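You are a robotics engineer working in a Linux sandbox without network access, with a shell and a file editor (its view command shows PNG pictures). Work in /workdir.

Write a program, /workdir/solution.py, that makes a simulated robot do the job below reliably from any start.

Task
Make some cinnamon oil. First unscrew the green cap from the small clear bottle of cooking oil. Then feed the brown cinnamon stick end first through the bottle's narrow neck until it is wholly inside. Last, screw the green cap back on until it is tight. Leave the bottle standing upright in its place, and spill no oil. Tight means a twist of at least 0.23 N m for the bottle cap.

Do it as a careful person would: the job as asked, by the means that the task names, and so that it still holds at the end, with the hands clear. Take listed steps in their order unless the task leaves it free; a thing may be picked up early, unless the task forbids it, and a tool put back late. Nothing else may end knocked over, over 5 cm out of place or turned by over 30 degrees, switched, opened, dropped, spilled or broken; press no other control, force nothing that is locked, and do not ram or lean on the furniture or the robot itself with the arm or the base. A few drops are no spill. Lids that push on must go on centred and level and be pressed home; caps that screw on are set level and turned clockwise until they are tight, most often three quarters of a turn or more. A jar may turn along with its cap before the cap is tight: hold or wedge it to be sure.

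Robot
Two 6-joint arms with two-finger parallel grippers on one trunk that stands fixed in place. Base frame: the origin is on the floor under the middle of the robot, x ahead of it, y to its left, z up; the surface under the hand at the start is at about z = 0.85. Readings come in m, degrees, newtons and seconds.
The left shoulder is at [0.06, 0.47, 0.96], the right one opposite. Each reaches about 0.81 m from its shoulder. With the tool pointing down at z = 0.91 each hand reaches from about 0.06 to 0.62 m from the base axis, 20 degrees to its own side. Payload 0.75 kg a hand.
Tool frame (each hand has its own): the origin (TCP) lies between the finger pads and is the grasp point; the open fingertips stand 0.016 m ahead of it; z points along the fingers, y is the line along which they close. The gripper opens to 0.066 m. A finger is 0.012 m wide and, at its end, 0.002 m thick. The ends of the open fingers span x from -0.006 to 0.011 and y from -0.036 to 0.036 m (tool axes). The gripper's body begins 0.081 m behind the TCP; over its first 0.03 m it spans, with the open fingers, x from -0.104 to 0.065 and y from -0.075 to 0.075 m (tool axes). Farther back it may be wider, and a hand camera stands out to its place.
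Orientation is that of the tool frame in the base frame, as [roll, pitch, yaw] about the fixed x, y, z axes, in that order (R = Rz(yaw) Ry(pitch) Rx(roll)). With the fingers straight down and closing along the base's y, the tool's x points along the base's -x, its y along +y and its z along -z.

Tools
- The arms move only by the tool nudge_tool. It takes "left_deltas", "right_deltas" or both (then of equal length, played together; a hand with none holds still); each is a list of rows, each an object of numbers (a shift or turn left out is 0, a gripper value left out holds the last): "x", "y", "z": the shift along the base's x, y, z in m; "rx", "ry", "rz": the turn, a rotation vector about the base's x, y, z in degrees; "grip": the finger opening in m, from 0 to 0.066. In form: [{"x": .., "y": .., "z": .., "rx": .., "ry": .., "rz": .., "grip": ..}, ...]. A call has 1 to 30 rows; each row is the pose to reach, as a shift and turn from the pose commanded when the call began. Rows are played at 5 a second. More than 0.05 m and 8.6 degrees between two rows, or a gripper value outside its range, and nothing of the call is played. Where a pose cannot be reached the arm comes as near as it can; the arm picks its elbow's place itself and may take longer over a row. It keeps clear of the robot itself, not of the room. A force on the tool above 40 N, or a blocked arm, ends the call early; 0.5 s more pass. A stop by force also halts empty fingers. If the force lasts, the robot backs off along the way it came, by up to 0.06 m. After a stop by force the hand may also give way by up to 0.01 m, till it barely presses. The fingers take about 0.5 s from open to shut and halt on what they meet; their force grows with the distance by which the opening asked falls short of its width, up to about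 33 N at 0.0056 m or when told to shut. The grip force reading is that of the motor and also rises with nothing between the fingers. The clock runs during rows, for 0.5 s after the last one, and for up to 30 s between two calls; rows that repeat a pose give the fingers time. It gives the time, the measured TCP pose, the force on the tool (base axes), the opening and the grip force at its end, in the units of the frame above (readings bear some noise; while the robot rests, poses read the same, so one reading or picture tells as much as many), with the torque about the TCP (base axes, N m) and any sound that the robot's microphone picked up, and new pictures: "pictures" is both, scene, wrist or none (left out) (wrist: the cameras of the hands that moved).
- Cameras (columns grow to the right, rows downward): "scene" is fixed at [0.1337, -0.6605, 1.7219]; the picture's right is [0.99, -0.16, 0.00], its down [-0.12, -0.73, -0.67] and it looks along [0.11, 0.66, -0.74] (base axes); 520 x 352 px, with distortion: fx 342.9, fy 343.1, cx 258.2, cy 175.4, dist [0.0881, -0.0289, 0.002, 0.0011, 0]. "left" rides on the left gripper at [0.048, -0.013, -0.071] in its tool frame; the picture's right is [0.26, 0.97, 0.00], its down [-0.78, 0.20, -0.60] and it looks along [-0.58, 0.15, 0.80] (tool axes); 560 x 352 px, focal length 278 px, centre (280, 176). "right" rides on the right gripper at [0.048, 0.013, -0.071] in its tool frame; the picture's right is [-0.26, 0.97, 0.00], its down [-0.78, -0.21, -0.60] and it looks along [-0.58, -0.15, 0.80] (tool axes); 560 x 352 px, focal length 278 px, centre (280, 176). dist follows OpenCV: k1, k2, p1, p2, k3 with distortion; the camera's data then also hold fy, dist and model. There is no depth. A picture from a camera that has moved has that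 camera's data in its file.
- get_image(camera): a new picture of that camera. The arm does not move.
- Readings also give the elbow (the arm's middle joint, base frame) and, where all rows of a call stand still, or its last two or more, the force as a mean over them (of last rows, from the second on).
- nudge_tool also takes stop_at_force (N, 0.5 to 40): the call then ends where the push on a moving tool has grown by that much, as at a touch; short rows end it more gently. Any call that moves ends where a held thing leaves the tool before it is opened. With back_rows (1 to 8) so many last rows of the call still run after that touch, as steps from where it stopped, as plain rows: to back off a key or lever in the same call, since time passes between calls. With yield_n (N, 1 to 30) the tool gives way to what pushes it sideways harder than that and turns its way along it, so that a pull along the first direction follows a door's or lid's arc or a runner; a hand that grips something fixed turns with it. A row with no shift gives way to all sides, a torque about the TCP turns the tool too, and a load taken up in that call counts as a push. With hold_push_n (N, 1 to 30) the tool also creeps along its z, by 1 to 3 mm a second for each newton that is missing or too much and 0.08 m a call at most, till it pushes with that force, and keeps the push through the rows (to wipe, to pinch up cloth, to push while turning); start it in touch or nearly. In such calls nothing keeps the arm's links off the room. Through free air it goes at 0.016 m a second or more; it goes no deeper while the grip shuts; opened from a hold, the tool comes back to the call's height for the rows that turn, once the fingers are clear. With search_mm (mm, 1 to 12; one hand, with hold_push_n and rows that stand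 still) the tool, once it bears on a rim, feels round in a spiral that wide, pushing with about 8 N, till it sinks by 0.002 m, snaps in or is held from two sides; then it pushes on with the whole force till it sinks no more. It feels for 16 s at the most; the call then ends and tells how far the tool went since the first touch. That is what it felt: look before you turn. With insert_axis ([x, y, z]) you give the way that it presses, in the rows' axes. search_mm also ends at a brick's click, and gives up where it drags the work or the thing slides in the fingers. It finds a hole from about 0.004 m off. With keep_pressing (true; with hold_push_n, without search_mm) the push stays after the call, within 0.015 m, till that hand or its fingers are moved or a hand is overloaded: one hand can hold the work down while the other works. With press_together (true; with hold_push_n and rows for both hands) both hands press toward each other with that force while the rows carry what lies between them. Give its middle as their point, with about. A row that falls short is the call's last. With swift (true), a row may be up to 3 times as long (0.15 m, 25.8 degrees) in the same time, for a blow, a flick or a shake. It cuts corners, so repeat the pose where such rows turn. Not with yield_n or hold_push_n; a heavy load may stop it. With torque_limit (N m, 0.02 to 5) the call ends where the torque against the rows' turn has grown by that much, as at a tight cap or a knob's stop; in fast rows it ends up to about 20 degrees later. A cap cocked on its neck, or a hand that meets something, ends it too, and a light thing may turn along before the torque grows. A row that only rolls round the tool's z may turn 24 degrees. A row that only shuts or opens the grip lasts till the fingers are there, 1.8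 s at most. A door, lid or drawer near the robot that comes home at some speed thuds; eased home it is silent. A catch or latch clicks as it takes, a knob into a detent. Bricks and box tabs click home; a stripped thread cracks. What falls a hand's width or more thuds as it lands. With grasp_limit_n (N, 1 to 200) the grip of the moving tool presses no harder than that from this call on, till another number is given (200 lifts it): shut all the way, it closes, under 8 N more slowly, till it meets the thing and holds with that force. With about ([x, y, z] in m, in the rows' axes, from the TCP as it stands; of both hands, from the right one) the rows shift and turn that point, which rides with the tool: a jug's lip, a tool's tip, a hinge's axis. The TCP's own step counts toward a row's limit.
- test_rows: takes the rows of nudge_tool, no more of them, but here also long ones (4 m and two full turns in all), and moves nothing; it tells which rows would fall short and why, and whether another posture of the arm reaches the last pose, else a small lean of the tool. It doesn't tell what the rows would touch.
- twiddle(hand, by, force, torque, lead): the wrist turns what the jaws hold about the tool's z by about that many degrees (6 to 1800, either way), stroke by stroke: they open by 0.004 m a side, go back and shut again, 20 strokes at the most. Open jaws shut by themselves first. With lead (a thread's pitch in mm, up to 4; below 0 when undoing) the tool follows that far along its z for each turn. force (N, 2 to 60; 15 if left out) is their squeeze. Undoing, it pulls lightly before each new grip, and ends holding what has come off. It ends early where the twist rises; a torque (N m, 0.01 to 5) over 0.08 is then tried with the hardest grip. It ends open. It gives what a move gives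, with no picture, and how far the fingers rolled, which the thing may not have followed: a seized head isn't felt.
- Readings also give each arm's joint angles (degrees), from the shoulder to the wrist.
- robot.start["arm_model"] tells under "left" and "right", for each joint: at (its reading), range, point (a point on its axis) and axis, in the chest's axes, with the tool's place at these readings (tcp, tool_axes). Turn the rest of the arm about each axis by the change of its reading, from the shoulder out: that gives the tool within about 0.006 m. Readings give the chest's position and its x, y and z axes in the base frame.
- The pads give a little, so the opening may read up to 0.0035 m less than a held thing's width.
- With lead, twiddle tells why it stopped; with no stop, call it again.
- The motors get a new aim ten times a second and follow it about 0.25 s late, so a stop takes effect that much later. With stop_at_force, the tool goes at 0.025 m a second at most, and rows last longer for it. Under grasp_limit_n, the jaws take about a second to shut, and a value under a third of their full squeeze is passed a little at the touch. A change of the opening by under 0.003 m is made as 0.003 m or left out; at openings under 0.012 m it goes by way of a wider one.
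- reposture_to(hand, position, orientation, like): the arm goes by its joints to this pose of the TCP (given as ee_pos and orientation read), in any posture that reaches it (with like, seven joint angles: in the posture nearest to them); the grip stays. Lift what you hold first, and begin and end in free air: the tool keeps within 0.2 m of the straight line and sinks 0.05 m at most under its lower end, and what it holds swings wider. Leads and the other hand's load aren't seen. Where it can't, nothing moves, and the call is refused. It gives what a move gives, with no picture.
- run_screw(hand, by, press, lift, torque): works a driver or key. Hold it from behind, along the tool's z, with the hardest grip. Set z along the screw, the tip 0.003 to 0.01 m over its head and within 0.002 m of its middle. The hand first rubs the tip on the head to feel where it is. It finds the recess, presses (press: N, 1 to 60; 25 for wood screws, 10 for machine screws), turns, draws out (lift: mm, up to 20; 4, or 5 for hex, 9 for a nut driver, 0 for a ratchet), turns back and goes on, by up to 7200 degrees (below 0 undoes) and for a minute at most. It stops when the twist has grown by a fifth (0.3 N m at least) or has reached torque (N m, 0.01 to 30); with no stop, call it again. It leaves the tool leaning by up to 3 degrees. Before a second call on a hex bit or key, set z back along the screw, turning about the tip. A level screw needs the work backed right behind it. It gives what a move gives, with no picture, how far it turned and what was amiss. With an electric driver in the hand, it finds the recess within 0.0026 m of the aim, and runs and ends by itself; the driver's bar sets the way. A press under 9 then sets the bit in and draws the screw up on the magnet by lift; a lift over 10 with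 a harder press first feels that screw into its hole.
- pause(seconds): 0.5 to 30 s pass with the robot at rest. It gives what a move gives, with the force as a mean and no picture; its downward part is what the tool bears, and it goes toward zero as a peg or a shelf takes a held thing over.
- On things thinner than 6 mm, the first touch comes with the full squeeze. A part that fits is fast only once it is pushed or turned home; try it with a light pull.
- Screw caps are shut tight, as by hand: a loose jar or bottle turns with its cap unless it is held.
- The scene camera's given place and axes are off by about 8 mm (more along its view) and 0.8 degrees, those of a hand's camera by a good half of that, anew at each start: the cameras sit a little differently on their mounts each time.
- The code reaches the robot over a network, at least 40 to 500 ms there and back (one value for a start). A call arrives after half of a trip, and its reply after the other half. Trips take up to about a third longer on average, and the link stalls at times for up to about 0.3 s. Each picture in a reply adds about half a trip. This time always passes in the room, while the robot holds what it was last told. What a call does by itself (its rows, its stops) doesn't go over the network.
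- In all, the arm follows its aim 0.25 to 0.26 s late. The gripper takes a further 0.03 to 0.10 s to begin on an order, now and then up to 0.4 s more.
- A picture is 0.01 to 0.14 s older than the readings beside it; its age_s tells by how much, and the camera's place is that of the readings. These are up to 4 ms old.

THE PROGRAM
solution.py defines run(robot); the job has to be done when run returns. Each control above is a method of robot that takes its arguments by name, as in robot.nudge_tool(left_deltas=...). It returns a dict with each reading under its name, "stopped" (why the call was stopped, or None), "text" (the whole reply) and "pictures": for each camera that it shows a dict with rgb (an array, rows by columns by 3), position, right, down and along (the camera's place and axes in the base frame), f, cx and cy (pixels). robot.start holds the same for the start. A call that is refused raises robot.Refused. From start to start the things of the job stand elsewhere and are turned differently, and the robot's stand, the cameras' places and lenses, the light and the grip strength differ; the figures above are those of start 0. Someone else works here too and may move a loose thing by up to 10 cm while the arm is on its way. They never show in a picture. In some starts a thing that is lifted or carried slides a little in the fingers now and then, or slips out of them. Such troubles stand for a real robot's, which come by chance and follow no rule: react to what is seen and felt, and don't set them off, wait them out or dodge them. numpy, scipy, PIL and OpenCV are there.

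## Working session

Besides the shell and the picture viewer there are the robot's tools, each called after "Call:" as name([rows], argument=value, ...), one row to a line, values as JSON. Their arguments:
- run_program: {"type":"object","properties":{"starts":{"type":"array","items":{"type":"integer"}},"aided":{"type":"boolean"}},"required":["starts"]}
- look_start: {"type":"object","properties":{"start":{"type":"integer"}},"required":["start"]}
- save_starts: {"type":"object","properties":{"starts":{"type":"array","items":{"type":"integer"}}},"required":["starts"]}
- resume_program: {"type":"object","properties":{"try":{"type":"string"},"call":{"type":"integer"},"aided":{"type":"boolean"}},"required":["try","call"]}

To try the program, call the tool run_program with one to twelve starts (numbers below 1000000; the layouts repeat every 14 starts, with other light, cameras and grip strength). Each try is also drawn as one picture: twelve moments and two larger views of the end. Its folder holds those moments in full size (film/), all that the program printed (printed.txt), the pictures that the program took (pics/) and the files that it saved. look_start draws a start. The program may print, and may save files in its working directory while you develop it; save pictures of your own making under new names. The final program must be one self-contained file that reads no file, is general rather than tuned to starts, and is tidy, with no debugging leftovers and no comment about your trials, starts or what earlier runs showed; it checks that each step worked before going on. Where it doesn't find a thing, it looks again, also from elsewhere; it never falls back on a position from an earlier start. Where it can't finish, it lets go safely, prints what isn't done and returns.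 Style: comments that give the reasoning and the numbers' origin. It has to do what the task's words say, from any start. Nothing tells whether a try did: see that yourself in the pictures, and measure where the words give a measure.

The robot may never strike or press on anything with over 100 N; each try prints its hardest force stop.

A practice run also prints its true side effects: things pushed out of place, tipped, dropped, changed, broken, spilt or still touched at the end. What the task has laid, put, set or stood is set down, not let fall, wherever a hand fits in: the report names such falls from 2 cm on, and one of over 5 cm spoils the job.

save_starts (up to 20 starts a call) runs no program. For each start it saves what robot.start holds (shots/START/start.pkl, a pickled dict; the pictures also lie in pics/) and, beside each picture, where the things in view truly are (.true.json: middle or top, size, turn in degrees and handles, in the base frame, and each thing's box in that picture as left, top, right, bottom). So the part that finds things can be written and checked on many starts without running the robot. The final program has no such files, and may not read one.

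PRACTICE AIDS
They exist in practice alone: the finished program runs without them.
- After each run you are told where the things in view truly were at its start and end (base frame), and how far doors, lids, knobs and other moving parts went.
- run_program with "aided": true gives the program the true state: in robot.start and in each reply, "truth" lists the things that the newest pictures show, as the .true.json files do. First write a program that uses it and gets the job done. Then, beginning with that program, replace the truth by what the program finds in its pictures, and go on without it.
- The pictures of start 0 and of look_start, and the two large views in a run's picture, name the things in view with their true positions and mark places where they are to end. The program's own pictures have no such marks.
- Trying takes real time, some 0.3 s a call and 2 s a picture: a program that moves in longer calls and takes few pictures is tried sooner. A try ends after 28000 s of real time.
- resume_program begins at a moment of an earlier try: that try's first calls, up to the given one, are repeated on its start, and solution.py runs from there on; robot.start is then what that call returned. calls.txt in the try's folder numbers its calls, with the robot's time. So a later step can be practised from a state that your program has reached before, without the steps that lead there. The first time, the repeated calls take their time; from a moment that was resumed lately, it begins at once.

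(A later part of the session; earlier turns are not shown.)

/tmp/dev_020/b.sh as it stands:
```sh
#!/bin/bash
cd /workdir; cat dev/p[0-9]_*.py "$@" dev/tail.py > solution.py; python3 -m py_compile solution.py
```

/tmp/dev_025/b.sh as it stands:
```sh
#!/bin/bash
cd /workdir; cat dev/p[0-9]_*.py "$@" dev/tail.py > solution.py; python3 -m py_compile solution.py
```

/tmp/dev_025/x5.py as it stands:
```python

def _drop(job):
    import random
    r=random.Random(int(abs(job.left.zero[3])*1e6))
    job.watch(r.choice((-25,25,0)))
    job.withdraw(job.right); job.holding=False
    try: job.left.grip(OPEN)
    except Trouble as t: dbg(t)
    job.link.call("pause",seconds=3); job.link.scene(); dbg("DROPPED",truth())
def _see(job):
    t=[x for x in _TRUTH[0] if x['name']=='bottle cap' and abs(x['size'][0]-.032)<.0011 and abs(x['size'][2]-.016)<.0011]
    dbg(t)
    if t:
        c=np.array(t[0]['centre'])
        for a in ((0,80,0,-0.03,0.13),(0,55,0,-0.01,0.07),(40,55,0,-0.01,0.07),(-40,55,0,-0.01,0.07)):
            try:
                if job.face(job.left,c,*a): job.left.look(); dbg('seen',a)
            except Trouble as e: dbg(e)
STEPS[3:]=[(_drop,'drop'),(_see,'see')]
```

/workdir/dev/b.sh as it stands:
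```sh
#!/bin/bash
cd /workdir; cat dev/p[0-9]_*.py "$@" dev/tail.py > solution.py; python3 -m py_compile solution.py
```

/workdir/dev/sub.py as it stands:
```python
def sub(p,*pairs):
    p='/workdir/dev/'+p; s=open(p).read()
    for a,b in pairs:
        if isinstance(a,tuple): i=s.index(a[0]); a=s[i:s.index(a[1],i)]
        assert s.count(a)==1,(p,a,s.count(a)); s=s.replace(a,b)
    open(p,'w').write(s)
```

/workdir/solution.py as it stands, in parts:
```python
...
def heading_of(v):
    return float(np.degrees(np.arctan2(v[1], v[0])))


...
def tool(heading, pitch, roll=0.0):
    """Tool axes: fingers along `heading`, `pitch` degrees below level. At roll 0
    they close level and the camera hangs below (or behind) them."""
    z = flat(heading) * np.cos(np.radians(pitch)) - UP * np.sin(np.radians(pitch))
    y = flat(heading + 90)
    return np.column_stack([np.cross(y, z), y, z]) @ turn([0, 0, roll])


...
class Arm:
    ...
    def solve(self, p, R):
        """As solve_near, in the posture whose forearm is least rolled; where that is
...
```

```bash
cd /workdir && sed -n 361,710p dev/p4_job.py; cat dev/tail.py; cat dev/x5.py
```

```text
            rim, axis = self.held_cap(view)
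            ring = find_ring(view, self.bottle, 0.012, play=1e-4, least=0.3)    # the cap hides half of it
            if ring is None:
                arm.move(self.bottle + 0.065 * UP, upright, 0.005)
                raise Trouble("the open neck is not seen under the cap")
            self.bottle, mouth = at_height(ring, CAP_Z), at_height(ring, MOUTH_Z)
            # A tilt of a few degrees is within the fit's error, and within the cap's play.
            level = swing(upright @ axis, UP) @ upright if angle(axis, -UP) > 5 else upright
            gap = p + R @ rim - mouth
            dbg("gap", mm(gap), truth())
            if np.linalg.norm(gap[:2]) < 0.0007 and gap[2] < 0.0055:
                # Try it 5 mm deep. On the rim it would stay behind, or tilt in the fingers.
                arm.glide(mouth - 0.005 * UP - level @ rim, level, step=0.003)
                rim, axis = self.held_cap(arm.look())
                p, R = arm.pose()
                dbg("tried", mm(p + R @ rim - mouth), angle(R @ axis, UP), truth())
                if (p + R @ rim)[2] < MOUTH_Z - 0.0025 and angle(R @ axis, UP) < 7:
                    arm.glide(mouth - 0.011 * UP - level @ rim, level, step=0.003)
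                    dbg("seated", mm(arm.pose()[0] + R @ rim - mouth), truth())
                    self.shut = True
                    self.withdraw(arm, 0.04)
                    return
                arm.glide(at_height(p + R @ rim, MOUTH_Z + 0.008) - R @ rim, R, step=0.004)
            else:
                arm.glide(mouth + hover * UP - level @ rim, level, step=0.008, free=True)
                hover = 0.004
        raise Trouble("the cap does not go over the neck")

    def find_cap(self):
        """The fallen cap's middle and axis, seen closely by the left hand's camera."""
        def spots(view):
            return cap_spots(view, COUNTER + CAP_H / 2)
        for guess in chain(spots(self.left.look()), self.search(self.left, spots, spots)):
            dbg("cap guess", mm(guess), truth())
            if self.face(self.left, guess, 0, 55, 0, -0.015, 0.09):
                found = fallen_cap(self.left.look())
                if found is not None:
                    return found
        raise Trouble("the cap has fallen and was not found")

    def regain_cap(self):
        """Picks the fallen cap up, with the bottle out of the way. Over the counter the hand can swing by a quarter
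        turn: that tips a cap from open side up onto its side, and from its side over onto its rim."""
        arm, ahead = self.left, self.left.heading(TIPPING)
        self.cap_depth = None
        if arm.grips(CAP_GRIP):
            self.lay_down(arm, SPARE)
        self.withdraw(arm, 0.04)
        self.go(arm, arm.home)
        self.bring_bottle(HANDY)
        self.go(self.right, self.right.home)
        for _ in range(10):
            cap, axis = self.find_cap()
            pinch = np.array([0.002, 0, 0.0095])    # an upright hand's fingertips stop 1.5 mm short of the counter
            if not axis[2]:
                axis *= np.sign(axis @ flat(ahead - 90))    # the first tipping leaves its closed side this way
                R, leave = tool(heading_of(axis), 90), tool(ahead + 90, 40)
            elif axis[2] < 0 and np.linalg.norm(cap - TIPPING) < 0.04:
                R, leave, pinch = tool(ahead + 90, 40), tool(ahead - 90, 50, 180), PINCH
            else:
                R, leave = tool(arm.heading(cap), 90), tool(ahead, 90)
            p = cap - R @ pinch
            self.reach(arm, p - 0.04 * R[:, 2], R)
            arm.move(p - 0.02 * R[:, 2], R, 0.0015, step=0.008)
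            for _ in range(2):
                arm.glide(p, R, step=0.005)
            arm.grip(0.0, 200)
            dbg("cap pinch", axis, arm.opening(), mm(arm.pose()[0] - p), truth())
            if arm.grips(CAP_GRIP):
                arm.move(p + 0.04 * UP, R, 0.005, step=0.008)
                if axis[2] > 0:
                    self.cap_depth = pinch[2]
                    self.go(arm, arm.home)
                    return
                slant = np.radians(angle(leave @ R.T @ axis, UP))
                p = TIPPING + (CAP_R * np.sin(slant) + CAP_H / 2 * abs(np.cos(slant)) + 0.001) * UP - leave @ pinch
                self.reach(arm, p + 0.04 * UP, leave)
                arm.move(p + 0.01 * UP, leave, 0.002, step=0.008)
                arm.glide(p, leave, step=0.004)
                dbg("cap tipped", truth())
            self.withdraw(arm, 0.05)
        raise Trouble("the fallen cap could not be picked up")

    def tighten(self):
        """One clockwise stroke of the wrist. Gives how far it turned and the greatest twist beyond the wrist's
        own friction. The twist builds up over the last 30 degrees of the thread, to about 0.4 N m at its end."""
        arm = self.left
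        arm.lean(-0.003 * UP)
        start, readings, since = arm.joints()[5], [], 0
        while arm.aim[5] > -SPIN and since < 28:
            step = 4 if since else 14
            arm.twist(-step, 5)
            readings.append(arm.read("ft_torque")[2])
            twist = readings[-1] - min(np.median(readings), 0.15)
            if twist > 0.45:
                break
            since = since + 4 if twist > 0.12 else 0
        dbg("tight", readings[-9:], round(start - arm.joints()[5]), np.median(readings), arm.opening(), truth())
        return start - arm.joints()[5], max(readings[-3:]) - min(np.median(readings), 0.15)

    def screw_on(self):
        if not self.shut and (self.cap_depth is None or not self.left.grips(CAP_GRIP)):
            # It has slipped from the fingers, perhaps onto the neck.
            self.shut = self.cap_near(self.face_bottle(), self.bottle, 0.02) is not None
            if not self.shut:
                self.regain_cap()
        if not self.shut:
            self.bring_bottle(WORK)
            self.set_cap_on()
        self.face_bottle()
        self.hold_bottle()
        turned = 0
        for _ in range(2):
            if not self.grip_cap(CAP_Z + 0.75 * PITCH, SPIN):
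                raise Trouble("the cap is not on the neck")
            stroke, twist = self.tighten()
            turned += stroke
            self.withdraw(self.left, 0.04)
            if twist > TIGHT:
                break
        # A cap that binds long before its three quarter turn sits askew; one that never binds has not taken the thread.
        if twist <= TIGHT or turned < 200:
            self.unscrew()
            raise Trouble("the cap has not taken the thread")

    # ---- the stick

    def find_stick(self):
        """The lying stick's middle and direction, seen closely by the right hand's camera."""
        for middle, _, _ in chain(self.stick_seen, self.search(self.right, sticks_in, sticks_in)):
            dbg("stick guess", mm(middle))
            if self.face(self.right, middle, 0, 75, 0, -0.04, 0.17):
                self.stick_seen = sticks_in(self.right.look())[:1]
                if self.stick_seen:
                    dbg("stick", self.stick_seen)
                    return self.stick_seen[0][:2]
        raise Trouble("the cinnamon stick was not found")

    def stick_grip(self, middle, way):
        """How to pinch the lying stick: the hand's pose, and the direction of the end that stays free.
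        That is None if it can only be had by its middle with a slanting hand, to fetch it nearer."""
        arm = self.right
        # Pinched with much lean it would later hang from a steep hand, which hardly reaches the bottle.
        grips = [(4 * abs(lean - 10), lean, 0, STICK_L / 2 - STUB) for lean in (10, 18, 0, 25)]
        # Fingers that close askew swivel the light stick into line.
        grips += [(500 + lean + 2 * abs(skew), lean, skew, 0) for lean in (25, 33, 40) for skew in range(-45, 46, 15)]
        choices = []
        for free in (way, -way):
            for cost, lean, skew, back in grips:
                R = tool(heading_of(free) + skew, 90 - lean)
                p = middle - back * free - R @ PINCH
                p[2] = COUNTER + 0.001 - (R @ [0.0093, 0, 0.016])[2]    # the fingers' lowest corner just off the counter
                choices.append((cost + 0.3 * angle(flat(arm.heading(p)), flat(heading_of(free) + skew)), p, R, free if back else None))
        for _, p, R, free in sorted(choices, key=lambda choice: choice[0]):
            if np.linalg.norm(p - 0.2 * R[:, 2] - arm.shoulder) < 0.61:
                qs = [arm.solve(at, R) for at in (p, middle - R @ STICK_VIEW)]
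                if all(q is not None and q[2] > 30 and self.beside_bottle(arm.hull(q)) > 0.015 for q in qs):
                    return p, R, free
        raise Trouble("the cinnamon stick is out of reach")

    def pinch_stick(self):
        """Goes down to the stick and pinches it, unless the looks on the way show that it has been moved.
        Tells whether it is now held by one end."""
        arm = self.right
        middle, way = self.find_stick()
        p, R, free = self.stick_grip(middle, way)
        self.reach(arm, middle - R @ STICK_VIEW, R)
        for allowed in (0.012, 0.006):
            self.stick_seen = sticks_in(arm.look())[:1]
            dbg("stick close", [(mm(m - middle), round(abs(w @ way), 3), mm(l)) for m, w, l in self.stick_seen], free, truth())
            if not self.stick_seen or np.linalg.norm(self.stick_seen[0][0] - middle) > allowed or abs(self.stick_seen[0][1] @ way) < 0.98:
                return False
            p, middle = p + self.stick_seen[0][0] - middle, self.stick_seen[0][0]
            arm.move(p - 0.02 * R[:, 2], R, 0.002, grip=0.05, step=0.01)
        for _ in range(2):
            arm.glide(p, R, step=0.005)
        dbg("down", mm(arm.pose()[0] - p), arm.read("force"))
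        arm.grip(0.0, 15)       # half the full squeeze: rolled bark is brittle
        p, R = arm.pose()
        dbg("stick grip", arm.opening(), arm.read("gripper_force"), truth())
        if not arm.grips(STICK_GRIP):
            return False
        self.stick_seen = []
        if free is not None:
            self.stick = R.T @ (middle + STICK_L / 2 * free - p), R.T @ free
            arm.load = self.stick[0] - np.outer([0, 0.03], self.stick[1])
        # It goes by way of the free middle of the counter, where it is easily had again if it slips.
        arm.move(p + 0.04 * UP, R, 0.005, step=0.008)
        p, R = at_height(HANDY, p[2]), turn(UP * (arm.heading(HANDY) + 90 - heading_of(R[:, 1]))) @ R
        self.reach(arm, p + 0.04 * UP, R)
        dbg("stick up", arm.opening(), free, truth())
        if free is None:
            arm.move(p + 0.008 * UP, R, step=0.008)
            arm.glide(p, R, step=0.004)
            self.stick_seen = [(HANDY, way, STICK_L)]
        return free is not None

    def watch(self, aside):
        """Has the left hand's camera look at the bottle's mouth from the side, past the cap in its fingers."""
        if not self.face(self.left, at_height(self.bottle, MOUTH_Z + 0.025), aside, 38, -90, 0, 0.12):
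            raise Trouble("the left hand cannot look at the bottle's mouth")

    def stick_pose(self, height):
        """The right hand's pose that hangs the stick upright with its end `height` over the mouth."""
        tip, way = self.stick
        R = tool(self.right.heading(self.bottle) + 30, 10, 180)
        R = swing(R @ way, -UP) @ R
        return at_height(self.bottle, MOUTH_Z + height) - R @ tip, R

    def sight_stick(self):
        """The held stick as the left camera sees it, in the right hand's frame: the eye, the normal of the plane through the
        stick's middle line, and the ray to its end. The ring places the camera, so that all is relative to the mouth."""
        view = self.left.look()
        ring = find_ring(view, self.bottle, 0.015)
        if ring is None:
            raise Trouble("the bottle's mouth is not seen")
        view.origin = view.origin + at_height(self.bottle, RING_Z) - ring
        p, R = self.right.pose()
        tip, way = p + R @ self.stick[0], R @ self.stick[1]
        pixels = hanging_stick(view, tip - 0.05 * way, tip)
        keep("stick", pixels=pixels, guess=view.project(np.array([tip - 0.05 * way, tip])), ring=ring)
        if pixels is None:
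            raise Trouble("the stick is not seen over the mouth")
        rays = view.ray(pixels) @ R
        return (view.origin - p) @ R, unit(np.cross(*rays)), rays[1]

    def place_stick(self, sights):
        """Fits the stick's end and direction in the hand to the sights; gives how far that shifts the end."""
        tip, way = self.stick

        def misfit(x):
            end, gaps = tip + x[:3], []
            for eye, normal, ray in sights:
                # Its middle line is good to half a pixel, its blunt end to three.
                gaps += [(end - eye) @ normal / 0.0003, unit(way + x[3:]) @ normal / 0.01,
                         (end - eye) @ np.cross(normal, ray) / 0.002]
            return np.r_[gaps, x[:3] / 0.01, x[3:] / 0.2]
        x = least_squares(misfit, np.zeros(6), x_scale=0.01).x
        self.stick = tip + x[:3], unit(way + x[3:])
        self.right.load = self.stick[0] - np.outer([0, 0.03], self.stick[1])
        dbg("stick fit", mm(x[:3]), round(angle(way, self.stick[1]), 1), truth())
        return np.linalg.norm(x[:3])

    def feed_stick(self):
        """Hangs the stick over the mouth, where it has 4 mm of play all round, and lowers it in as far as the fingers allow."""
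        arm = self.right
        p, R = self.stick_pose(0.03)
        self.reach(arm, p - 0.07 * flat(heading_of(R[:, 2])) + 0.01 * UP, R)
        arm.move(p, R)
        for side in (25, -25, 25, -25, 25):
            sights = [self.sight_stick()]
            self.watch(side)
            shift = self.place_stick(sights + [self.sight_stick()])
            if shift < 0.003:
                break
            arm.move(*self.stick_pose(0.015), 0.002, step=0.006)
        else:
            raise Trouble("the stick does not keep still in the fingers")
        arm.move(*self.stick_pose(0.008), 0.0012, step=0.006)
        arm.glide(*self.stick_pose(-0.01), step=0.005)
        eye, normal, _ = self.sight_stick()
        p, R = arm.pose()
        beside = abs(((at_height(self.bottle, MOUTH_Z) - p) @ R - eye) @ normal)
        dbg("in", mm(beside), mm(p - self.stick_pose(-0.01)[0]), truth())
        if beside > 0.007 or arm.off(*self.stick_pose(-0.01))[0] > 0.007:
            raise Trouble("the stick has missed the mouth")
        depth = (self.stick[0] - PINCH) @ self.stick[1] - 0.02
        arm.glide(*self.stick_pose(-depth), step=0.005)
        dbg("deep", mm(depth), mm(arm.pose()[0] - self.stick_pose(-depth)[0]), truth())
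        arm.grip(0.04)
        self.withdraw(arm)
        dbg("dropped", truth())

    def put_stick_in(self):
        view = self.bring_bottle(WORK)
        # A stick that slipped from the fingers over the mouth may be inside already.
        if self.stick is not None and stick_inside(view, self.bottle):
            return
        self.watch(-25)
        for _ in range(8):
            if self.pinch_stick():
                break
            self.withdraw(self.right, 0.03)
        else:
            raise Trouble("the cinnamon stick could not be picked up")
        mark(self, "feed_stick")
        self.feed_stick()
        if not stick_inside(self.face_bottle(), self.bottle):
            raise Trouble("the cinnamon stick is not seen wholly inside the bottle")

    # ---- giving up

    def let_go(self):
        """Puts down whatever the hands hold and takes them out of the way."""
        def empty_left_hand():
            if self.left.grips(CAP_GRIP) and not self.shut:
                self.lay_down(self.left, SPARE)
            else:
                self.withdraw(self.left, 0.04)

        for step in (empty_left_hand, self.empty_right_hand, lambda: self.go(self.left, self.left.home),
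                     lambda: self.place is None or self.bring_bottle(self.place), self.empty_right_hand,
                     lambda: self.go(self.right, self.right.home)):
            with suppress(Trouble):
                step()


STEPS = [(Job.check_cameras, "checking the cameras"),
         (Job.fetch_bottle, "fetching the bottle"),
         (Job.unscrew, "unscrewing the cap"),
         (Job.put_stick_in, "putting the cinnamon stick in"),
         (Job.screw_on, "screwing the cap on tight"),
         (Job.return_bottle, "standing the bottle in its place")]


def attempt(job, step, name):
    """Each step begins by looking at how things stand, so after a setback it can simply be run again."""
    for _ in range(5):
        try:
            step(job)
            return True
        except Trouble as trouble:
            print(f"Setback in {name}: {trouble}.")
            dbg("TROUBLE", trouble, truth())
    return False


def run(robot):
    job, undone = Job(robot), []
    for number, (step, name) in enumerate(STEPS):
        mark(job, step.__name__)
        if attempt(job, step, name):
            continue
        if step is Job.put_stick_in:
            undone.append(name)     # the bottle is still to be shut and put back
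            continue
        undone += [name for _, name in STEPS[number:]]
        job.let_go()
        break
    if undone:
        print(f"Not done: {', '.join(undone)}.")
    else:
        print("Done: the stick is in the oil, the cap is tight and the bottle stands in its place.")

import pickle as _pk, builtins as _bi, traceback as _tb, copy as _cp
_LOG=[]; _NOW=[0.]; _CALLS=[0]; _TRUTH=[None]; _MARKS={}
def mm(v): return None if v is None else np.round(np.asarray(v)*1e3,1)
def truth():
    t=_TRUTH[0] or []
    return ' '.join('%s(%d,%d,%d y%d t%d)'%(x['name'][:3],*np.round(np.array(x['centre'])*1e3),x['yaw'],x['tilt']) for x in t if ('cinn' in x['name'] or 'cooking' in x['name'] or (x['name']=='bottle cap' and abs(x['size'][0]-.032)<.0011 and abs(x['size'][2]-.016)<.0011)))
class _Spy:
    def __init__(s,r): s._r=r; s.start=r.start; s.Refused=r.Refused; _LOG.append(('start',{},dict(r.start)))
    def __getattr__(s,n):
        f=getattr(s._r,n)
        def g(**kw):
            _CALLS[0]+=1
            r=f(**kw); _LOG.append((n,kw,dict(r))); _NOW[0]=r.get('t',_NOW[0]); _TRUTH[0]=r.get('truth',_TRUTH[0])
            if r.get('stopped'): dbg('STOPPED',n,r['stopped'][:150])
            for l in r.get('text','').split('\n'):
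                if l.startswith(('sound','heard','micro')): dbg('SOUND',l)
            return r
        return g
_OUT=open('dbg.txt','w')
def dbg(*a):
    np.set_printoptions(suppress=True,linewidth=200,precision=4,legacy='1.25')
    _bi.print('[%d %.0fs]'%(len(_LOG)-1,_NOW[0]),*a,file=_OUT,flush=True)
def keep(tag,**kw): _LOG.append(('keep',dict(kw,tag=tag),{}))
def mark(job,name):
    dbg('=====',name,'call',_CALLS[0])
    strip=lambda o:_cp.deepcopy({k:v for k,v in o.__dict__.items() if k not in('link','left','right','first_scene')})
    _MARKS[name]=dict(job=strip(job),left=strip(job.left),right=strip(job.right),calls=_CALLS[0],start=job.link.robot.start)
_run=run
def _resume(robot):
    run_,name=RESUME[:2]; m=_pk.load(open(f'/workdir/runs/{run_}/marks.pkl','rb'))[name]
    now=robot.start; robot.start=m['start']; job=Job(robot); job.link.reading=now; _CALLS[0]=m['calls']
    job.__dict__.update(m['job']); job.left.__dict__.update(m['left']); job.right.__dict__.update(m["right"])
    for n in RESUME[2:]:
        mark(job,n); (getattr(job,n) if hasattr(job,n) else lambda: globals()[n](job))()
def run(robot):
    try: (_resume if 'RESUME' in globals() else _run)(_Spy(robot))
    except Exception as e: dbg(_tb.format_exc()); _bi.print('FAIL',repr(e))
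    finally: _pk.dump(_LOG,open('log.pkl','wb')); _pk.dump(_MARKS,open('marks.pkl','wb'))
_view=Arm.view
def _v(s,pic,q):
    v=_view(s,pic,q); p,R=s.pose(q); keep('view',hand=s.hand,origin=v.origin,axes=v.axes,q=q,p=p,R=R,pic=pic,zero=s.zero.copy(),opening=s.opening(),t=_NOW[0]); return v
Arm.view=_v
_play=Arm.play
def _p(s,aims,*a,**k):
    q0=s.joints(); a0=s.aim.copy(); r=_play(s,aims,*a,**k); keep('aim',hand=s.hand,q0=q0,a0=a0,aims=np.array(aims),q=s.joints(),t=_NOW[0],opening=s.opening()); return r
Arm.play=_p

def _drop(job):
    import random
    r=random.Random(int(abs(job.left.zero[3])*1e6))
    p=np.array([r.uniform(.3,.4),r.uniform(.25,.36),.96])
    job.reach(job.left,p,tool(job.left.heading(p),r.choice((40,60,90)),0))
    try: job.left.grip(OPEN); job.left.grip(0.0)
    except Trouble as t: dbg(t)
    job.link.call("pause",seconds=3); job.link.scene(); dbg("DROPPED",truth())
STEPS[3]=(_drop,'drop')
```

```bash
cd /workdir/dev && python3 - <<'E'
import sys; sys.path.insert(0,'/workdir/dev')
from sub import sub
sub('p4_job.py',
("""                R, leave = tool(heading_of(axis), 90), tool(ahead + 90, 40)
""","""                # Taken with the hand leaning back, it lies nearly flat when let go, and does not roll away.
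                R, leave = tool(heading_of(axis), 120), tool(ahead + 90, 40)
                if arm.solve(cap - 0.05 * R[:, 2], R) is None:
                    R = tool(heading_of(axis), 90)
"""))
E
cd /workdir && dev/b.sh dev/x5.py && grep -n "leaning back" solution.py
```

```text
1209:                # Taken with the hand leaning back, it lies nearly flat when let go, and does not roll away.
```

Call:
run_program(starts=[2,0,9,4], aided=true)

```text
start 2: the program ran to its end; ended at 616 s after 354 calls; force stops 0; side effects: none; picture: runs/028_start2/film.png
truly, at the start (base frame, m): cooking oil bottle middle [0.498, -0.001, 0.939], turned -175.0 degrees; cinnamon stick middle [0.454, -0.162, 0.856], turned 49.0 degrees; saucepan lid middle [0.55, 0.717, 0.965], turned 90.0 degrees; teaspoon middle [0.59, -0.54, 0.857], turned 90.0 degrees
truly, at the end (base frame, m): cooking oil bottle middle [0.496, -0.001, 0.939], turned -174.0 degrees; cinnamon stick middle [0.454, -0.162, 0.856], turned 49.0 degrees; saucepan lid middle [0.55, 0.717, 0.965], turned 90.0 degrees; teaspoon middle [0.59, -0.54, 0.857], turned 90.0 degrees
Done: the stick is in the oil, the cap is tight and the bottle stands in its place.

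start 0: the program ran to its end; ended at 607 s after 327 calls; force stops 0; side effects: none; picture: runs/028_start0/film.png
truly, at the start (base frame, m): cooking oil bottle middle [0.305, 0.061, 0.939], turned -155.0 degrees; cinnamon stick middle [0.459, -0.028, 0.856], turned 14.0 degrees; saucepan lid middle [0.5, 0.717, 0.965], turned 90.0 degrees; teaspoon middle [0.54, -0.54, 0.857], turned 90.0 degrees; dahlia middle [0.66, 0.388, 0.952], turned -1.0 degrees; bottle cap middle [0.305, 0.061, 1.023], turned -155.0 degrees; bud vase middle [0.633, 0.4, 0.917], turned 0.0 degrees; saucepan middle [0.5, 0.8, 0.899], turned 90.0 degrees; bottle cap middle [0.569, 0.18, 0.961], turned 0.0 degrees
truly, at the end (base frame, m): cooking oil bottle middle [0.306, 0.064, 0.939], turned -152.0 degrees; cinnamon stick middle [0.459, -0.028, 0.856], turned 14.0 degrees; saucepan lid middle [0.5, 0.717, 0.965], turned 90.0 degrees; teaspoon middle [0.54, -0.54, 0.857], turned 90.0 degrees; dahlia middle [0.66, 0.388, 0.952], turned -1.0 degrees; bottle cap middle [0.306, 0.064, 1.023], turned -24.0 degrees; bud vase middle [0.633, 0.4, 0.917], turned 0.0 degrees; saucepan middle [0.5, 0.8, 0.899], turned 90.0 degrees; bottle cap middle [0.569, 0.18, 0.961], turned 0.0 degrees
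Done: the stick is in the oil, the cap is tight and the bottle stands in its place.

start 9: the program ran to its end; ended at 505 s after 291 calls; force stops 0; side effects: none; picture: runs/028_start9/film.png
truly, at the start (base frame, m): cooking oil bottle middle [0.268, -0.03, 0.939], turned -31.0 degrees; cinnamon stick middle [0.455, -0.054, 0.856], turned 5.0 degrees; saucepan lid middle [0.5, 0.667, 0.965], turned 90.0 degrees; teaspoon middle [0.54, -0.59, 0.857], turned 90.0 degrees; saucepan middle [0.5, 0.75, 0.899], turned 90.0 degrees; dahlia middle [0.66, 0.338, 0.952], turned -1.0 degrees; bud vase middle [0.633, 0.35, 0.917], turned 0.0 degrees
truly, at the end (base frame, m): cooking oil bottle middle [0.27, -0.029, 0.939], turned -31.0 degrees; cinnamon stick middle [0.455, -0.054, 0.856], turned 5.0 degrees; teaspoon middle [0.54, -0.59, 0.857], turned 90.0 degrees; dahlia middle [0.66, 0.338, 0.952], turned -1.0 degrees
Done: the stick is in the oil, the cap is tight and the bottle stands in its place.

start 4: the program ran to its end; ended at 577 s after 274 calls; force stops 0; side effects: none; picture: runs/028_start4/film.png
truly, at the start (base frame, m): cooking oil bottle middle [0.336, 0.114, 0.939], turned 50.0 degrees; cinnamon stick middle [0.466, -0.178, 0.856], turned 178.0 degrees; bottle cap middle [0.336, 0.114, 1.023], turned 50.0 degrees; bottle cap middle [0.56, 0.08, 0.961], turned 0.0 degrees; chilli sauce bottle middle [0.56, 0.08, 0.908], turned 0.0 degrees; teaspoon middle [0.59, -0.64, 0.857], turned 90.0 degrees
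truly, at the end (base frame, m): cooking oil bottle middle [0.337, 0.121, 0.939], turned 50.0 degrees; cinnamon stick middle [0.466, -0.178, 0.856], turned 178.0 degrees; bottle cap middle [0.337, 0.121, 1.023], turned 110.0 degrees; bottle cap middle [0.56, 0.08, 0.961], turned 0.0 degrees; chilli sauce bottle middle [0.56, 0.08, 0.908], turned 0.0 degrees; teaspoon middle [0.59, -0.64, 0.857], turned 90.0 degrees
Done: the stick is in the oil, the cap is tight and the bottle stands in its place.
```

```bash
cd /workdir && for s in 2 0 9 4; do echo "== $s"; grep -E "DROPPED|cap pinch|cap tipped|TROUBLE|fallen|SOUND" runs/028_start$s/dbg.txt | cut -c1-200; done
```

```text
== 2
[200 166s] SOUND heard: thud
[205 172s] DROPPED coo(328,126,939 y-154 t1) cin(454,-162,856 y49 t0) bot(330,296,858 y81 t180)
[316 259s] fallen [9.5 6.6 5.4 5.1 6.7 5.6 4.9 5.5 6.5 6.3 4.9 5.6 6.5 6.7] [335. 292. 859.] [-0. -0.  1.] 0.94
[327 271s] cap pinch [-0. -0. -1.] 0.0304 [-0.3 -1.9  0.9] coo(369,-147,939 y-174 t0) cin(454,-162,856 y49 t0) bot(330,295,858 y81 t180)
[334 279s] cap tipped coo(369,-147,939 y-174 t0) cin(454,-162,856 y49 t0) bot(285,204,858 y65 t180)
[345 286s] fallen [11.1  6.4  6.   7.4  5.6  5.2  5.8  6.7  5.7  5.7  6.4  7.1  6.2  5.4] [290. 201. 858.] [-0. -0.  1.] 0.98
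[357 300s] cap pinch [-0. -0. -1.] 0.0304 [-0.7  0.5 -0.1] coo(369,-147,939 y-174 t0) cin(454,-162,856 y49 t0) bot(284,205,858 y65 t180)
[368 313s] cap tipped coo(369,-147,939 y-174 t0) cin(454,-162,856 y49 t0) bot(288,205,867 y130 t90)
[380 322s] fallen [ 5.6  6.5  4.8  5.4  7.4 11.   7.3  5.4  4.5  4.3  4.3  5.3  4.7  4.3] [292. 204. 866.] [0.74 0.67 0.02] 0.94
[391 334s] cap pinch [-0.7432 -0.6691 -0.    ] 0.0308 [-0.9 -0.2 -0.1] coo(369,-147,939 y-174 t0) cin(454,-162,856 y49 t0) bot(287,207,866 y132 t90)
[399 345s] cap tipped coo(369,-147,939 y-174 t0) cin(454,-162,856 y49 t0) bot(285,203,861 y27 t11)
[411 355s] fallen [10.9  7.   6.8  7.9  6.6  6.1  6.   7.   6.5  6.1  6.6  6.7  6.6  5.4] [292. 201. 858.] [-0. -0.  1.] 0.97
[422 366s] cap pinch [0. 0. 1.] 0.03 [-0.  -0.1  0.9] coo(369,-147,939 y-174 t0) cin(454,-162,856 y49 t0) bot(287,205,858 y27 t0)
== 0
[194 178s] SOUND heard: thud
[199 183s] DROPPED coo(331,129,940 y-153 t0) cin(459,-28,856 y14 t0) bot(336,333,858 y74 t180)
[296 263s] fallen [9.7 6.5 5.6 5.1 6.5 6.4 5.1 5.1 5.8 6.4 5.  5.5 6.6 6.6] [341. 327. 858.] [0. 0. 1.] 0.94
[305 273s] cap pinch [-0. -0. -1.] 0.0304 [ 0.3 -0.3  0.4] coo(374,-143,939 y-173 t0) cin(459,-28,856 y14 t0) bot(336,333,858 y74 t180)
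[312 282s] cap tipped coo(374,-143,939 y-173 t0) cin(459,-28,856 y14 t0) bot(287,205,859 y51 t180)
[324 290s] fallen [9.  5.8 5.3 6.6 5.1 4.4 5.4 6.5 5.8 4.8 5.9 6.4 6.5 4.8] [291. 200. 859.] [0. 0. 1.] 0.92
[336 304s] cap pinch [-0. -0. -1.] 0.0304 [-0.8 -0.3  0.2] coo(374,-143,939 y-173 t0) cin(459,-28,856 y14 t0) bot(287,204,858 y51 t180)
[345 316s] cap tipped coo(374,-143,939 y-173 t0) cin(459,-28,856 y14 t0) bot(287,204,866 y131 t90)
[357 326s] fallen [ 5.6  6.8  4.4  5.3  6.8 10.4  6.9  5.2  4.3  3.8  4.1  4.7  4.   3.8] [294. 198. 864.] [0.75 0.67 0.  ] 0.92
[366 337s] cap pinch [-0.7466 -0.6653 -0.    ] 0.0297 [ 0.  -0.8  0.4] coo(374,-143,939 y-173 t0) cin(459,-28,856 y14 t0) bot(289,199,872 y-49 t90)
[374 349s] cap tipped coo(374,-143,939 y-173 t0) cin(459,-28,856 y14 t0) bot(282,199,865 y71 t9)
[386 359s] fallen [9.1 7.1 6.1 7.2 6.4 5.4 5.6 7.1 6.4 5.4 6.2 6.6 6.8 5.6] [284. 193. 857.] [0. 0. 1.] 0.92
[395 369s] cap pinch [0. 0. 1.] 0.0304 [-0.4 -1.1  0.9] coo(374,-143,939 y-173 t0) cin(459,-28,856 y14 t0) bot(280,197,858 y69 t0)
== 9
[206 168s] SOUND heard: thud
[211 174s] DROPPED coo(336,118,939 y-31 t0) cin(455,-54,856 y5 t0) bot(312,332,858 y159 t0)
[319 259s] fallen [9.2 7.1 5.7 5.5 6.9 7.  5.7 6.  6.7 6.8 5.3 5.9 6.6 7. ] [309. 336. 858.] [-0.  0.  1.] 0.93
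[330 270s] cap pinch [0. 0. 1.] 0.0302 [ 1.2 -1.4  0.7] coo(374,-155,939 y-51 t0) cin(455,-54,856 y5 t0) bot(312,331,858 y158 t1)
== 4
[109 124s] SOUND heard: thud
[114 130s] DROPPED coo(336,114,939 y50 t0) cin(466,-178,856 y178 t0) bot(450,248,858 y-119 t180)
[214 224s] fallen [9.4 6.6 5.4 5.2 6.2 6.1 4.9 5.7 6.5 6.3 5.  5.5 6.6 6.5] [446. 247. 859.] [0. 0. 1.] 0.93
[223 236s] cap pinch [-0. -0. -1.] 0.0305 [ 0.8 -0.3 -0.1] coo(376,-150,939 y31 t0) cin(466,-178,856 y178 t0) bot(450,248,858 y-119 t180)
[232 248s] cap tipped coo(376,-150,939 y31 t0) cin(466,-178,856 y178 t0) bot(295,201,859 y-139 t180)
[243 257s] fallen [10.   6.9  7.   8.4  6.4  5.1  6.6  7.8  7.1  6.   6.9  7.   7.2  5.9] [290. 201. 859.] [0. 0. 1.] 0.94
[255 273s] cap pinch [-0. -0. -1.] 0.0302 [ 0.2 -1.4 -0.2] coo(376,-150,939 y31 t0) cin(466,-178,856 y178 t0) bot(295,200,858 y-139 t180)
[264 286s] cap tipped coo(376,-150,939 y31 t0) cin(466,-178,856 y178 t0) bot(296,201,866 y-27 t90)
[276 297s] fallen [ 5.4  5.4  4.8  5.6  7.6 11.2  8.   5.7  4.9  4.4  4.3  5.1  4.8  4.3] [295. 197. 866.] [0.73 0.68 0.01] 0.95
[287 311s] cap pinch [-0.7328 -0.6804 -0.    ] 0.0305 [-0.8 -0.1 -0.5] coo(376,-150,939 y31 t0) cin(466,-178,856 y178 t0) bot(298,197,867 y-49 t90)
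[295 324s] cap tipped coo(376,-150,939 y31 t0) cin(466,-178,856 y178 t0) bot(293,199,862 y-146 t11)
[307 335s] fallen [10.1  7.4  7.3  8.3  7.4  6.   6.9  8.2  7.2  6.5  7.   6.9  7.   6.1] [290. 200. 857.] [-0.  0.  1.] 0.95
[318 348s] cap pinch [0. 0. 1.] 0.0302 [-0.4 -0.7  1.1] coo(376,-150,939 y31 t0) cin(466,-178,856 y178 t0) bot(294,201,858 y-145 t1)
```

```bash
cd /workdir && cp -r dev /tmp/dev_028 && dev/b.sh && grep -c _drop solution.py
```

```text
0
```

Call:
run_program(starts=[35,38,39,40,41,42,43,44,45,46,47,48], aided=true)

```text
start 35: the program ran to its end; ended at 457 s after 273 calls; force stops 0; side effects: none; picture: runs/029_start35/film.png
truly, at the start (base frame, m): cooking oil bottle middle [0.37, -0.008, 0.939], turned -98.0 degrees; cinnamon stick middle [0.464, -0.282, 0.856], turned -11.0 degrees; bottle cap middle [0.37, -0.008, 1.023], turned -98.0 degrees; saucepan lid middle [0.5, 0.667, 0.965], turned 90.0 degrees; saucepan middle [0.5, 0.75, 0.899], turned 90.0 degrees; dahlia middle [0.66, 0.338, 0.952], turned -1.0 degrees; bud vase middle [0.633, 0.35, 0.917], turned 0.0 degrees
truly, at the end (base frame, m): cooking oil bottle middle [0.371, -0.006, 0.939], turned -99.0 degrees; bottle cap middle [0.371, -0.006, 1.024], turned -31.0 degrees; saucepan lid middle [0.5, 0.667, 0.965], turned 90.0 degrees; saucepan middle [0.5, 0.75, 0.899], turned 90.0 degrees
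Done: the stick is in the oil, the cap is tight and the bottle stands in its place.

start 38: the program ran to its end; ended at 495 s after 269 calls; force stops 0; side effects: none; picture: runs/029_start38/film.png
truly, at the start (base frame, m): cooking oil bottle middle [0.324, 0.022, 0.939], turned 177.0 degrees; cinnamon stick middle [0.255, -0.14, 0.856], turned -81.0 degrees; saucepan lid middle [0.5, 0.717, 0.965], turned 90.0 degrees; teaspoon middle [0.54, -0.54, 0.857], turned 90.0 degrees; bottle cap middle [0.517, 0.18, 0.961], turned 0.0 degrees; dahlia middle [0.66, 0.388, 0.952], turned -1.0 degrees; saucepan middle [0.5, 0.8, 0.899], turned 90.0 degrees; bud vase middle [0.633, 0.4, 0.917], turned 0.0 degrees; chilli sauce bottle middle [0.517, 0.18, 0.908], turned 0.0 degrees
truly, at the end (base frame, m): cooking oil bottle middle [0.326, 0.024, 0.939], turned 176.0 degrees; saucepan lid middle [0.5, 0.717, 0.965], turned 90.0 degrees; teaspoon middle [0.54, -0.54, 0.857], turned 90.0 degrees; bottle cap middle [0.517, 0.18, 0.961], turned 0.0 degrees; dahlia middle [0.66, 0.388, 0.952], turned -1.0 degrees; saucepan middle [0.5, 0.8, 0.899], turned 90.0 degrees; bud vase middle [0.633, 0.4, 0.917], turned 0.0 degrees; chilli sauce bottle middle [0.517, 0.18, 0.908], turned 0.0 degrees
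Setback in screwing the cap on tight: the cap does not go over the neck.
Done: the stick is in the oil, the cap is tight and the bottle stands in its place.

start 39: the program ran to its end; ended at 422 s after 224 calls; force stops 0; side effects: none; picture: runs/029_start39/film.png
truly, at the start (base frame, m): cooking oil bottle middle [0.462, 0.034, 0.939], turned 21.0 degrees; cinnamon stick middle [0.429, -0.101, 0.856], turned -97.0 degrees; saucepan lid middle [0.5, 0.717, 0.965], turned 90.0 degrees; teaspoon middle [0.54, -0.54, 0.857], turned 90.0 degrees; dahlia middle [0.66, 0.388, 0.952], turned -1.0 degrees; saucepan middle [0.5, 0.8, 0.899], turned 90.0 degrees; bud vase middle [0.633, 0.4, 0.917], turned 0.0 degrees
truly, at the end (base frame, m): cooking oil bottle middle [0.463, 0.032, 0.939], turned 20.0 degrees; saucepan lid middle [0.5, 0.717, 0.965], turned 90.0 degrees; teaspoon middle [0.54, -0.54, 0.857], turned 90.0 degrees; dahlia middle [0.66, 0.388, 0.952], turned -1.0 degrees; saucepan middle [0.5, 0.8, 0.899], turned 90.0 degrees; bud vase middle [0.633, 0.4, 0.917], turned 0.0 degrees
Done: the stick is in the oil, the cap is tight and the bottle stands in its place.

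start 40: the program ran to its end; ended at 539 s after 265 calls; force stops 0; side effects: none; picture: runs/029_start40/film.png
truly, at the start (base frame, m): cooking oil bottle middle [0.524, 0.078, 0.939], turned -79.0 degrees; cinnamon stick middle [0.35, -0.227, 0.856], turned 55.0 degrees; saucepan lid middle [0.5, 0.717, 0.965], turned 90.0 degrees; teaspoon middle [0.54, -0.54, 0.857], turned 90.0 degrees; dahlia middle [0.66, 0.388, 0.952], turned -1.0 degrees; saucepan middle [0.5, 0.8, 0.899], turned 90.0 degrees; bud vase middle [0.633, 0.4, 0.917], turned 0.0 degrees
truly, at the end (base frame, m): cooking oil bottle middle [0.523, 0.078, 0.939], turned -76.0 degrees; teaspoon middle [0.54, -0.54, 0.857], turned 90.0 degrees; bud vase middle [0.633, 0.4, 0.917], turned 0.0 degrees
Done: the stick is in the oil, the cap is tight and the bottle stands in its place.

start 41: the program ran to its end; ended at 395 s after 235 calls; force stops 0; side effects: none; picture: runs/029_start41/film.png
truly, at the start (base frame, m): cooking oil bottle middle [0.444, 0.06, 0.939], turned 152.0 degrees; cinnamon stick middle [0.418, -0.16, 0.856], turned 31.0 degrees; saucepan lid middle [0.5, 0.717, 0.965], turned 90.0 degrees; teaspoon middle [0.54, -0.54, 0.857], turned 90.0 degrees; dahlia middle [0.66, 0.388, 0.952], turned -1.0 degrees; saucepan middle [0.5, 0.8, 0.899], turned 90.0 degrees; bud vase middle [0.633, 0.4, 0.917], turned 0.0 degrees
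truly, at the end (base frame, m): cooking oil bottle middle [0.445, 0.059, 0.939], turned 151.0 degrees; teaspoon middle [0.54, -0.54, 0.857], turned 90.0 degrees
Setback in screwing the cap on tight: the cap is not seen in the left hand.
Done: the stick is in the oil, the cap is tight and the bottle stands in its place.

start 42: the program ran to its end; ended at 404 s after 209 calls; force stops 0; side effects: none; picture: runs/029_start42/film.png
truly, at the start (base frame, m): cooking oil bottle middle [0.305, 0.061, 0.939], turned -155.0 degrees; cinnamon stick middle [0.459, -0.028, 0.856], turned 14.0 degrees; saucepan lid middle [0.5, 0.717, 0.965], turned 90.0 degrees; teaspoon middle [0.54, -0.54, 0.857], turned 90.0 degrees; dahlia middle [0.66, 0.388, 0.952], turned -1.0 degrees; bottle cap middle [0.305, 0.061, 1.023], turned -155.0 degrees; bud vase middle [0.633, 0.4, 0.917], turned 0.0 degrees; saucepan middle [0.5, 0.8, 0.899], turned 90.0 degrees; bottle cap middle [0.569, 0.18, 0.961], turned 0.0 degrees
truly, at the end (base frame, m): cooking oil bottle middle [0.306, 0.063, 0.939], turned -153.0 degrees; saucepan lid middle [0.5, 0.717, 0.965], turned 90.0 degrees; teaspoon middle [0.54, -0.54, 0.857], turned 90.0 degrees; dahlia middle [0.66, 0.388, 0.952], turned -1.0 degrees; bottle cap middle [0.306, 0.063, 1.023], turned -106.0 degrees; bud vase middle [0.633, 0.4, 0.917], turned 0.0 degrees; saucepan middle [0.5, 0.8, 0.899], turned 90.0 degrees; bottle cap middle [0.569, 0.18, 0.961], turned 0.0 degrees
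Done: the stick is in the oil, the cap is tight and the bottle stands in its place.

start 43: the program ran to its end; ended at 356 s after 214 calls; force stops 0; side effects: none; picture: runs/029_start43/film.png
truly, at the start (base frame, m): cooking oil bottle middle [0.497, 0.099, 0.939], turned 145.0 degrees; cinnamon stick middle [0.477, -0.046, 0.856], turned 45.0 degrees; bottle cap middle [0.497, 0.099, 1.023], turned 145.0 degrees; teaspoon middle [0.54, -0.64, 0.857], turned 90.0 degrees; dahlia middle [0.66, 0.288, 0.952], turned -1.0 degrees
truly, at the end (base frame, m): cooking oil bottle middle [0.498, 0.098, 0.939], turned 145.0 degrees; bottle cap middle [0.498, 0.098, 1.024], turned -148.0 degrees; teaspoon middle [0.54, -0.64, 0.857], turned 90.0 degrees
Done: the stick is in the oil, the cap is tight and the bottle stands in its place.

start 44: the program ran to its end; ended at 403 s after 237 calls; force stops 0; side effects: none; picture: runs/029_start44/film.png
truly, at the start (base frame, m): cooking oil bottle middle [0.498, -0.001, 0.939], turned -175.0 degrees; cinnamon stick middle [0.454, -0.162, 0.856], turned 49.0 degrees; saucepan lid middle [0.55, 0.717, 0.965], turned 90.0 degrees; teaspoon middle [0.59, -0.54, 0.857], turned 90.0 degrees
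truly, at the end (base frame, m): cooking oil bottle middle [0.5, 0.0, 0.939], turned -171.0 degrees; teaspoon middle [0.59, -0.54, 0.857], turned 90.0 degrees
Done: the stick is in the oil, the cap is tight and the bottle stands in its place.

start 45: the program ran to its end; ended at 344 s after 200 calls; force stops 0; side effects: none; picture: runs/029_start45/film.png
truly, at the start (base frame, m): cooking oil bottle middle [0.397, 0.108, 0.939], turned 91.0 degrees; cinnamon stick middle [0.398, -0.294, 0.856], turned 40.0 degrees; saucepan lid middle [0.5, 0.617, 0.965], turned 90.0 degrees; saucepan middle [0.5, 0.7, 0.899], turned 90.0 degrees; bottle cap middle [0.397, 0.108, 1.023], turned 91.0 degrees; teaspoon middle [0.54, -0.64, 0.857], turned 90.0 degrees
truly, at the end (base frame, m): cooking oil bottle middle [0.399, 0.108, 0.939], turned 92.0 degrees; saucepan lid middle [0.5, 0.617, 0.965], turned 90.0 degrees; bottle cap middle [0.399, 0.108, 1.024], turned 161.0 degrees; teaspoon middle [0.54, -0.64, 0.857], turned 90.0 degrees
Done: the stick is in the oil, the cap is tight and the bottle stands in its place.

start 46: the program ran to its end; ended at 286 s after 163 calls; force stops 0; side effects: none; picture: runs/029_start46/film.png
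truly, at the start (base frame, m): cooking oil bottle middle [0.336, 0.114, 0.939], turned 50.0 degrees; cinnamon stick middle [0.466, -0.178, 0.856], turned 178.0 degrees; saucepan lid middle [0.55, 0.617, 0.965], turned 90.0 degrees; bottle cap middle [0.336, 0.114, 1.023], turned 50.0 degrees; saucepan middle [0.55, 0.7, 0.899], turned 90.0 degrees; teaspoon middle [0.59, -0.64, 0.857], turned 90.0 degrees
truly, at the end (base frame, m): cooking oil bottle middle [0.335, 0.113, 0.939], turned 50.0 degrees; bottle cap middle [0.335, 0.113, 1.023], turned 116.0 degrees; teaspoon middle [0.59, -0.64, 0.857], turned 90.0 degrees
Done: the stick is in the oil, the cap is tight and the bottle stands in its place.

start 47: the program ran to its end; ended at 406 s after 242 calls; force stops 0; side effects: none; picture: runs/029_start47/film.png
truly, at the start (base frame, m): cooking oil bottle middle [0.412, 0.045, 0.939], turned 116.0 degrees; cinnamon stick middle [0.524, -0.243, 0.856], turned 115.0 degrees; saucepan lid middle [0.55, 0.517, 0.965], turned 90.0 degrees; saucepan middle [0.55, 0.6, 0.899], turned 90.0 degrees
truly, at the end (base frame, m): cooking oil bottle middle [0.413, 0.046, 0.939], turned 116.0 degrees
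Setback in putting the cinnamon stick in: stopped in row 4 (right hand): the held thing left the tool; the commanded pose is now the measured one.
Done: the stick is in the oil, the cap is tight and the bottle stands in its place.

start 48: the program ran to its end; ended at 412 s after 218 calls; force stops 0; side effects: none; picture: runs/029_start48/film.png
truly, at the start (base frame, m): cooking oil bottle middle [0.309, 0.001, 0.939], turned 167.0 degrees; cinnamon stick middle [0.397, -0.06, 0.856], turned 0.0 degrees; saucepan lid middle [0.5, 0.717, 0.965], turned 90.0 degrees; teaspoon middle [0.54, -0.54, 0.857], turned 90.0 degrees; bottle cap middle [0.517, 0.18, 0.961], turned 0.0 degrees; dahlia middle [0.66, 0.388, 0.952], turned -1.0 degrees; bud vase middle [0.633, 0.4, 0.917], turned 0.0 degrees; saucepan middle [0.5, 0.8, 0.899], turned 90.0 degrees; chilli sauce bottle middle [0.517, 0.18, 0.908], turned 0.0 degrees
truly, at the end (base frame, m): cooking oil bottle middle [0.312, 0.002, 0.939], turned 162.0 degrees; saucepan lid middle [0.5, 0.717, 0.965], turned 90.0 degrees; teaspoon middle [0.54, -0.54, 0.857], turned 90.0 degrees; bottle cap middle [0.517, 0.18, 0.961], turned 0.0 degrees; dahlia middle [0.66, 0.388, 0.952], turned -1.0 degrees; saucepan middle [0.5, 0.8, 0.899], turned 90.0 degrees; bud vase middle [0.633, 0.4, 0.917], turned 0.0 degrees; chilli sauce bottle middle [0.517, 0.18, 0.908], turned 0.0 degrees
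Done: the stick is in the oil, the cap is tight and the bottle stands in its place.
```

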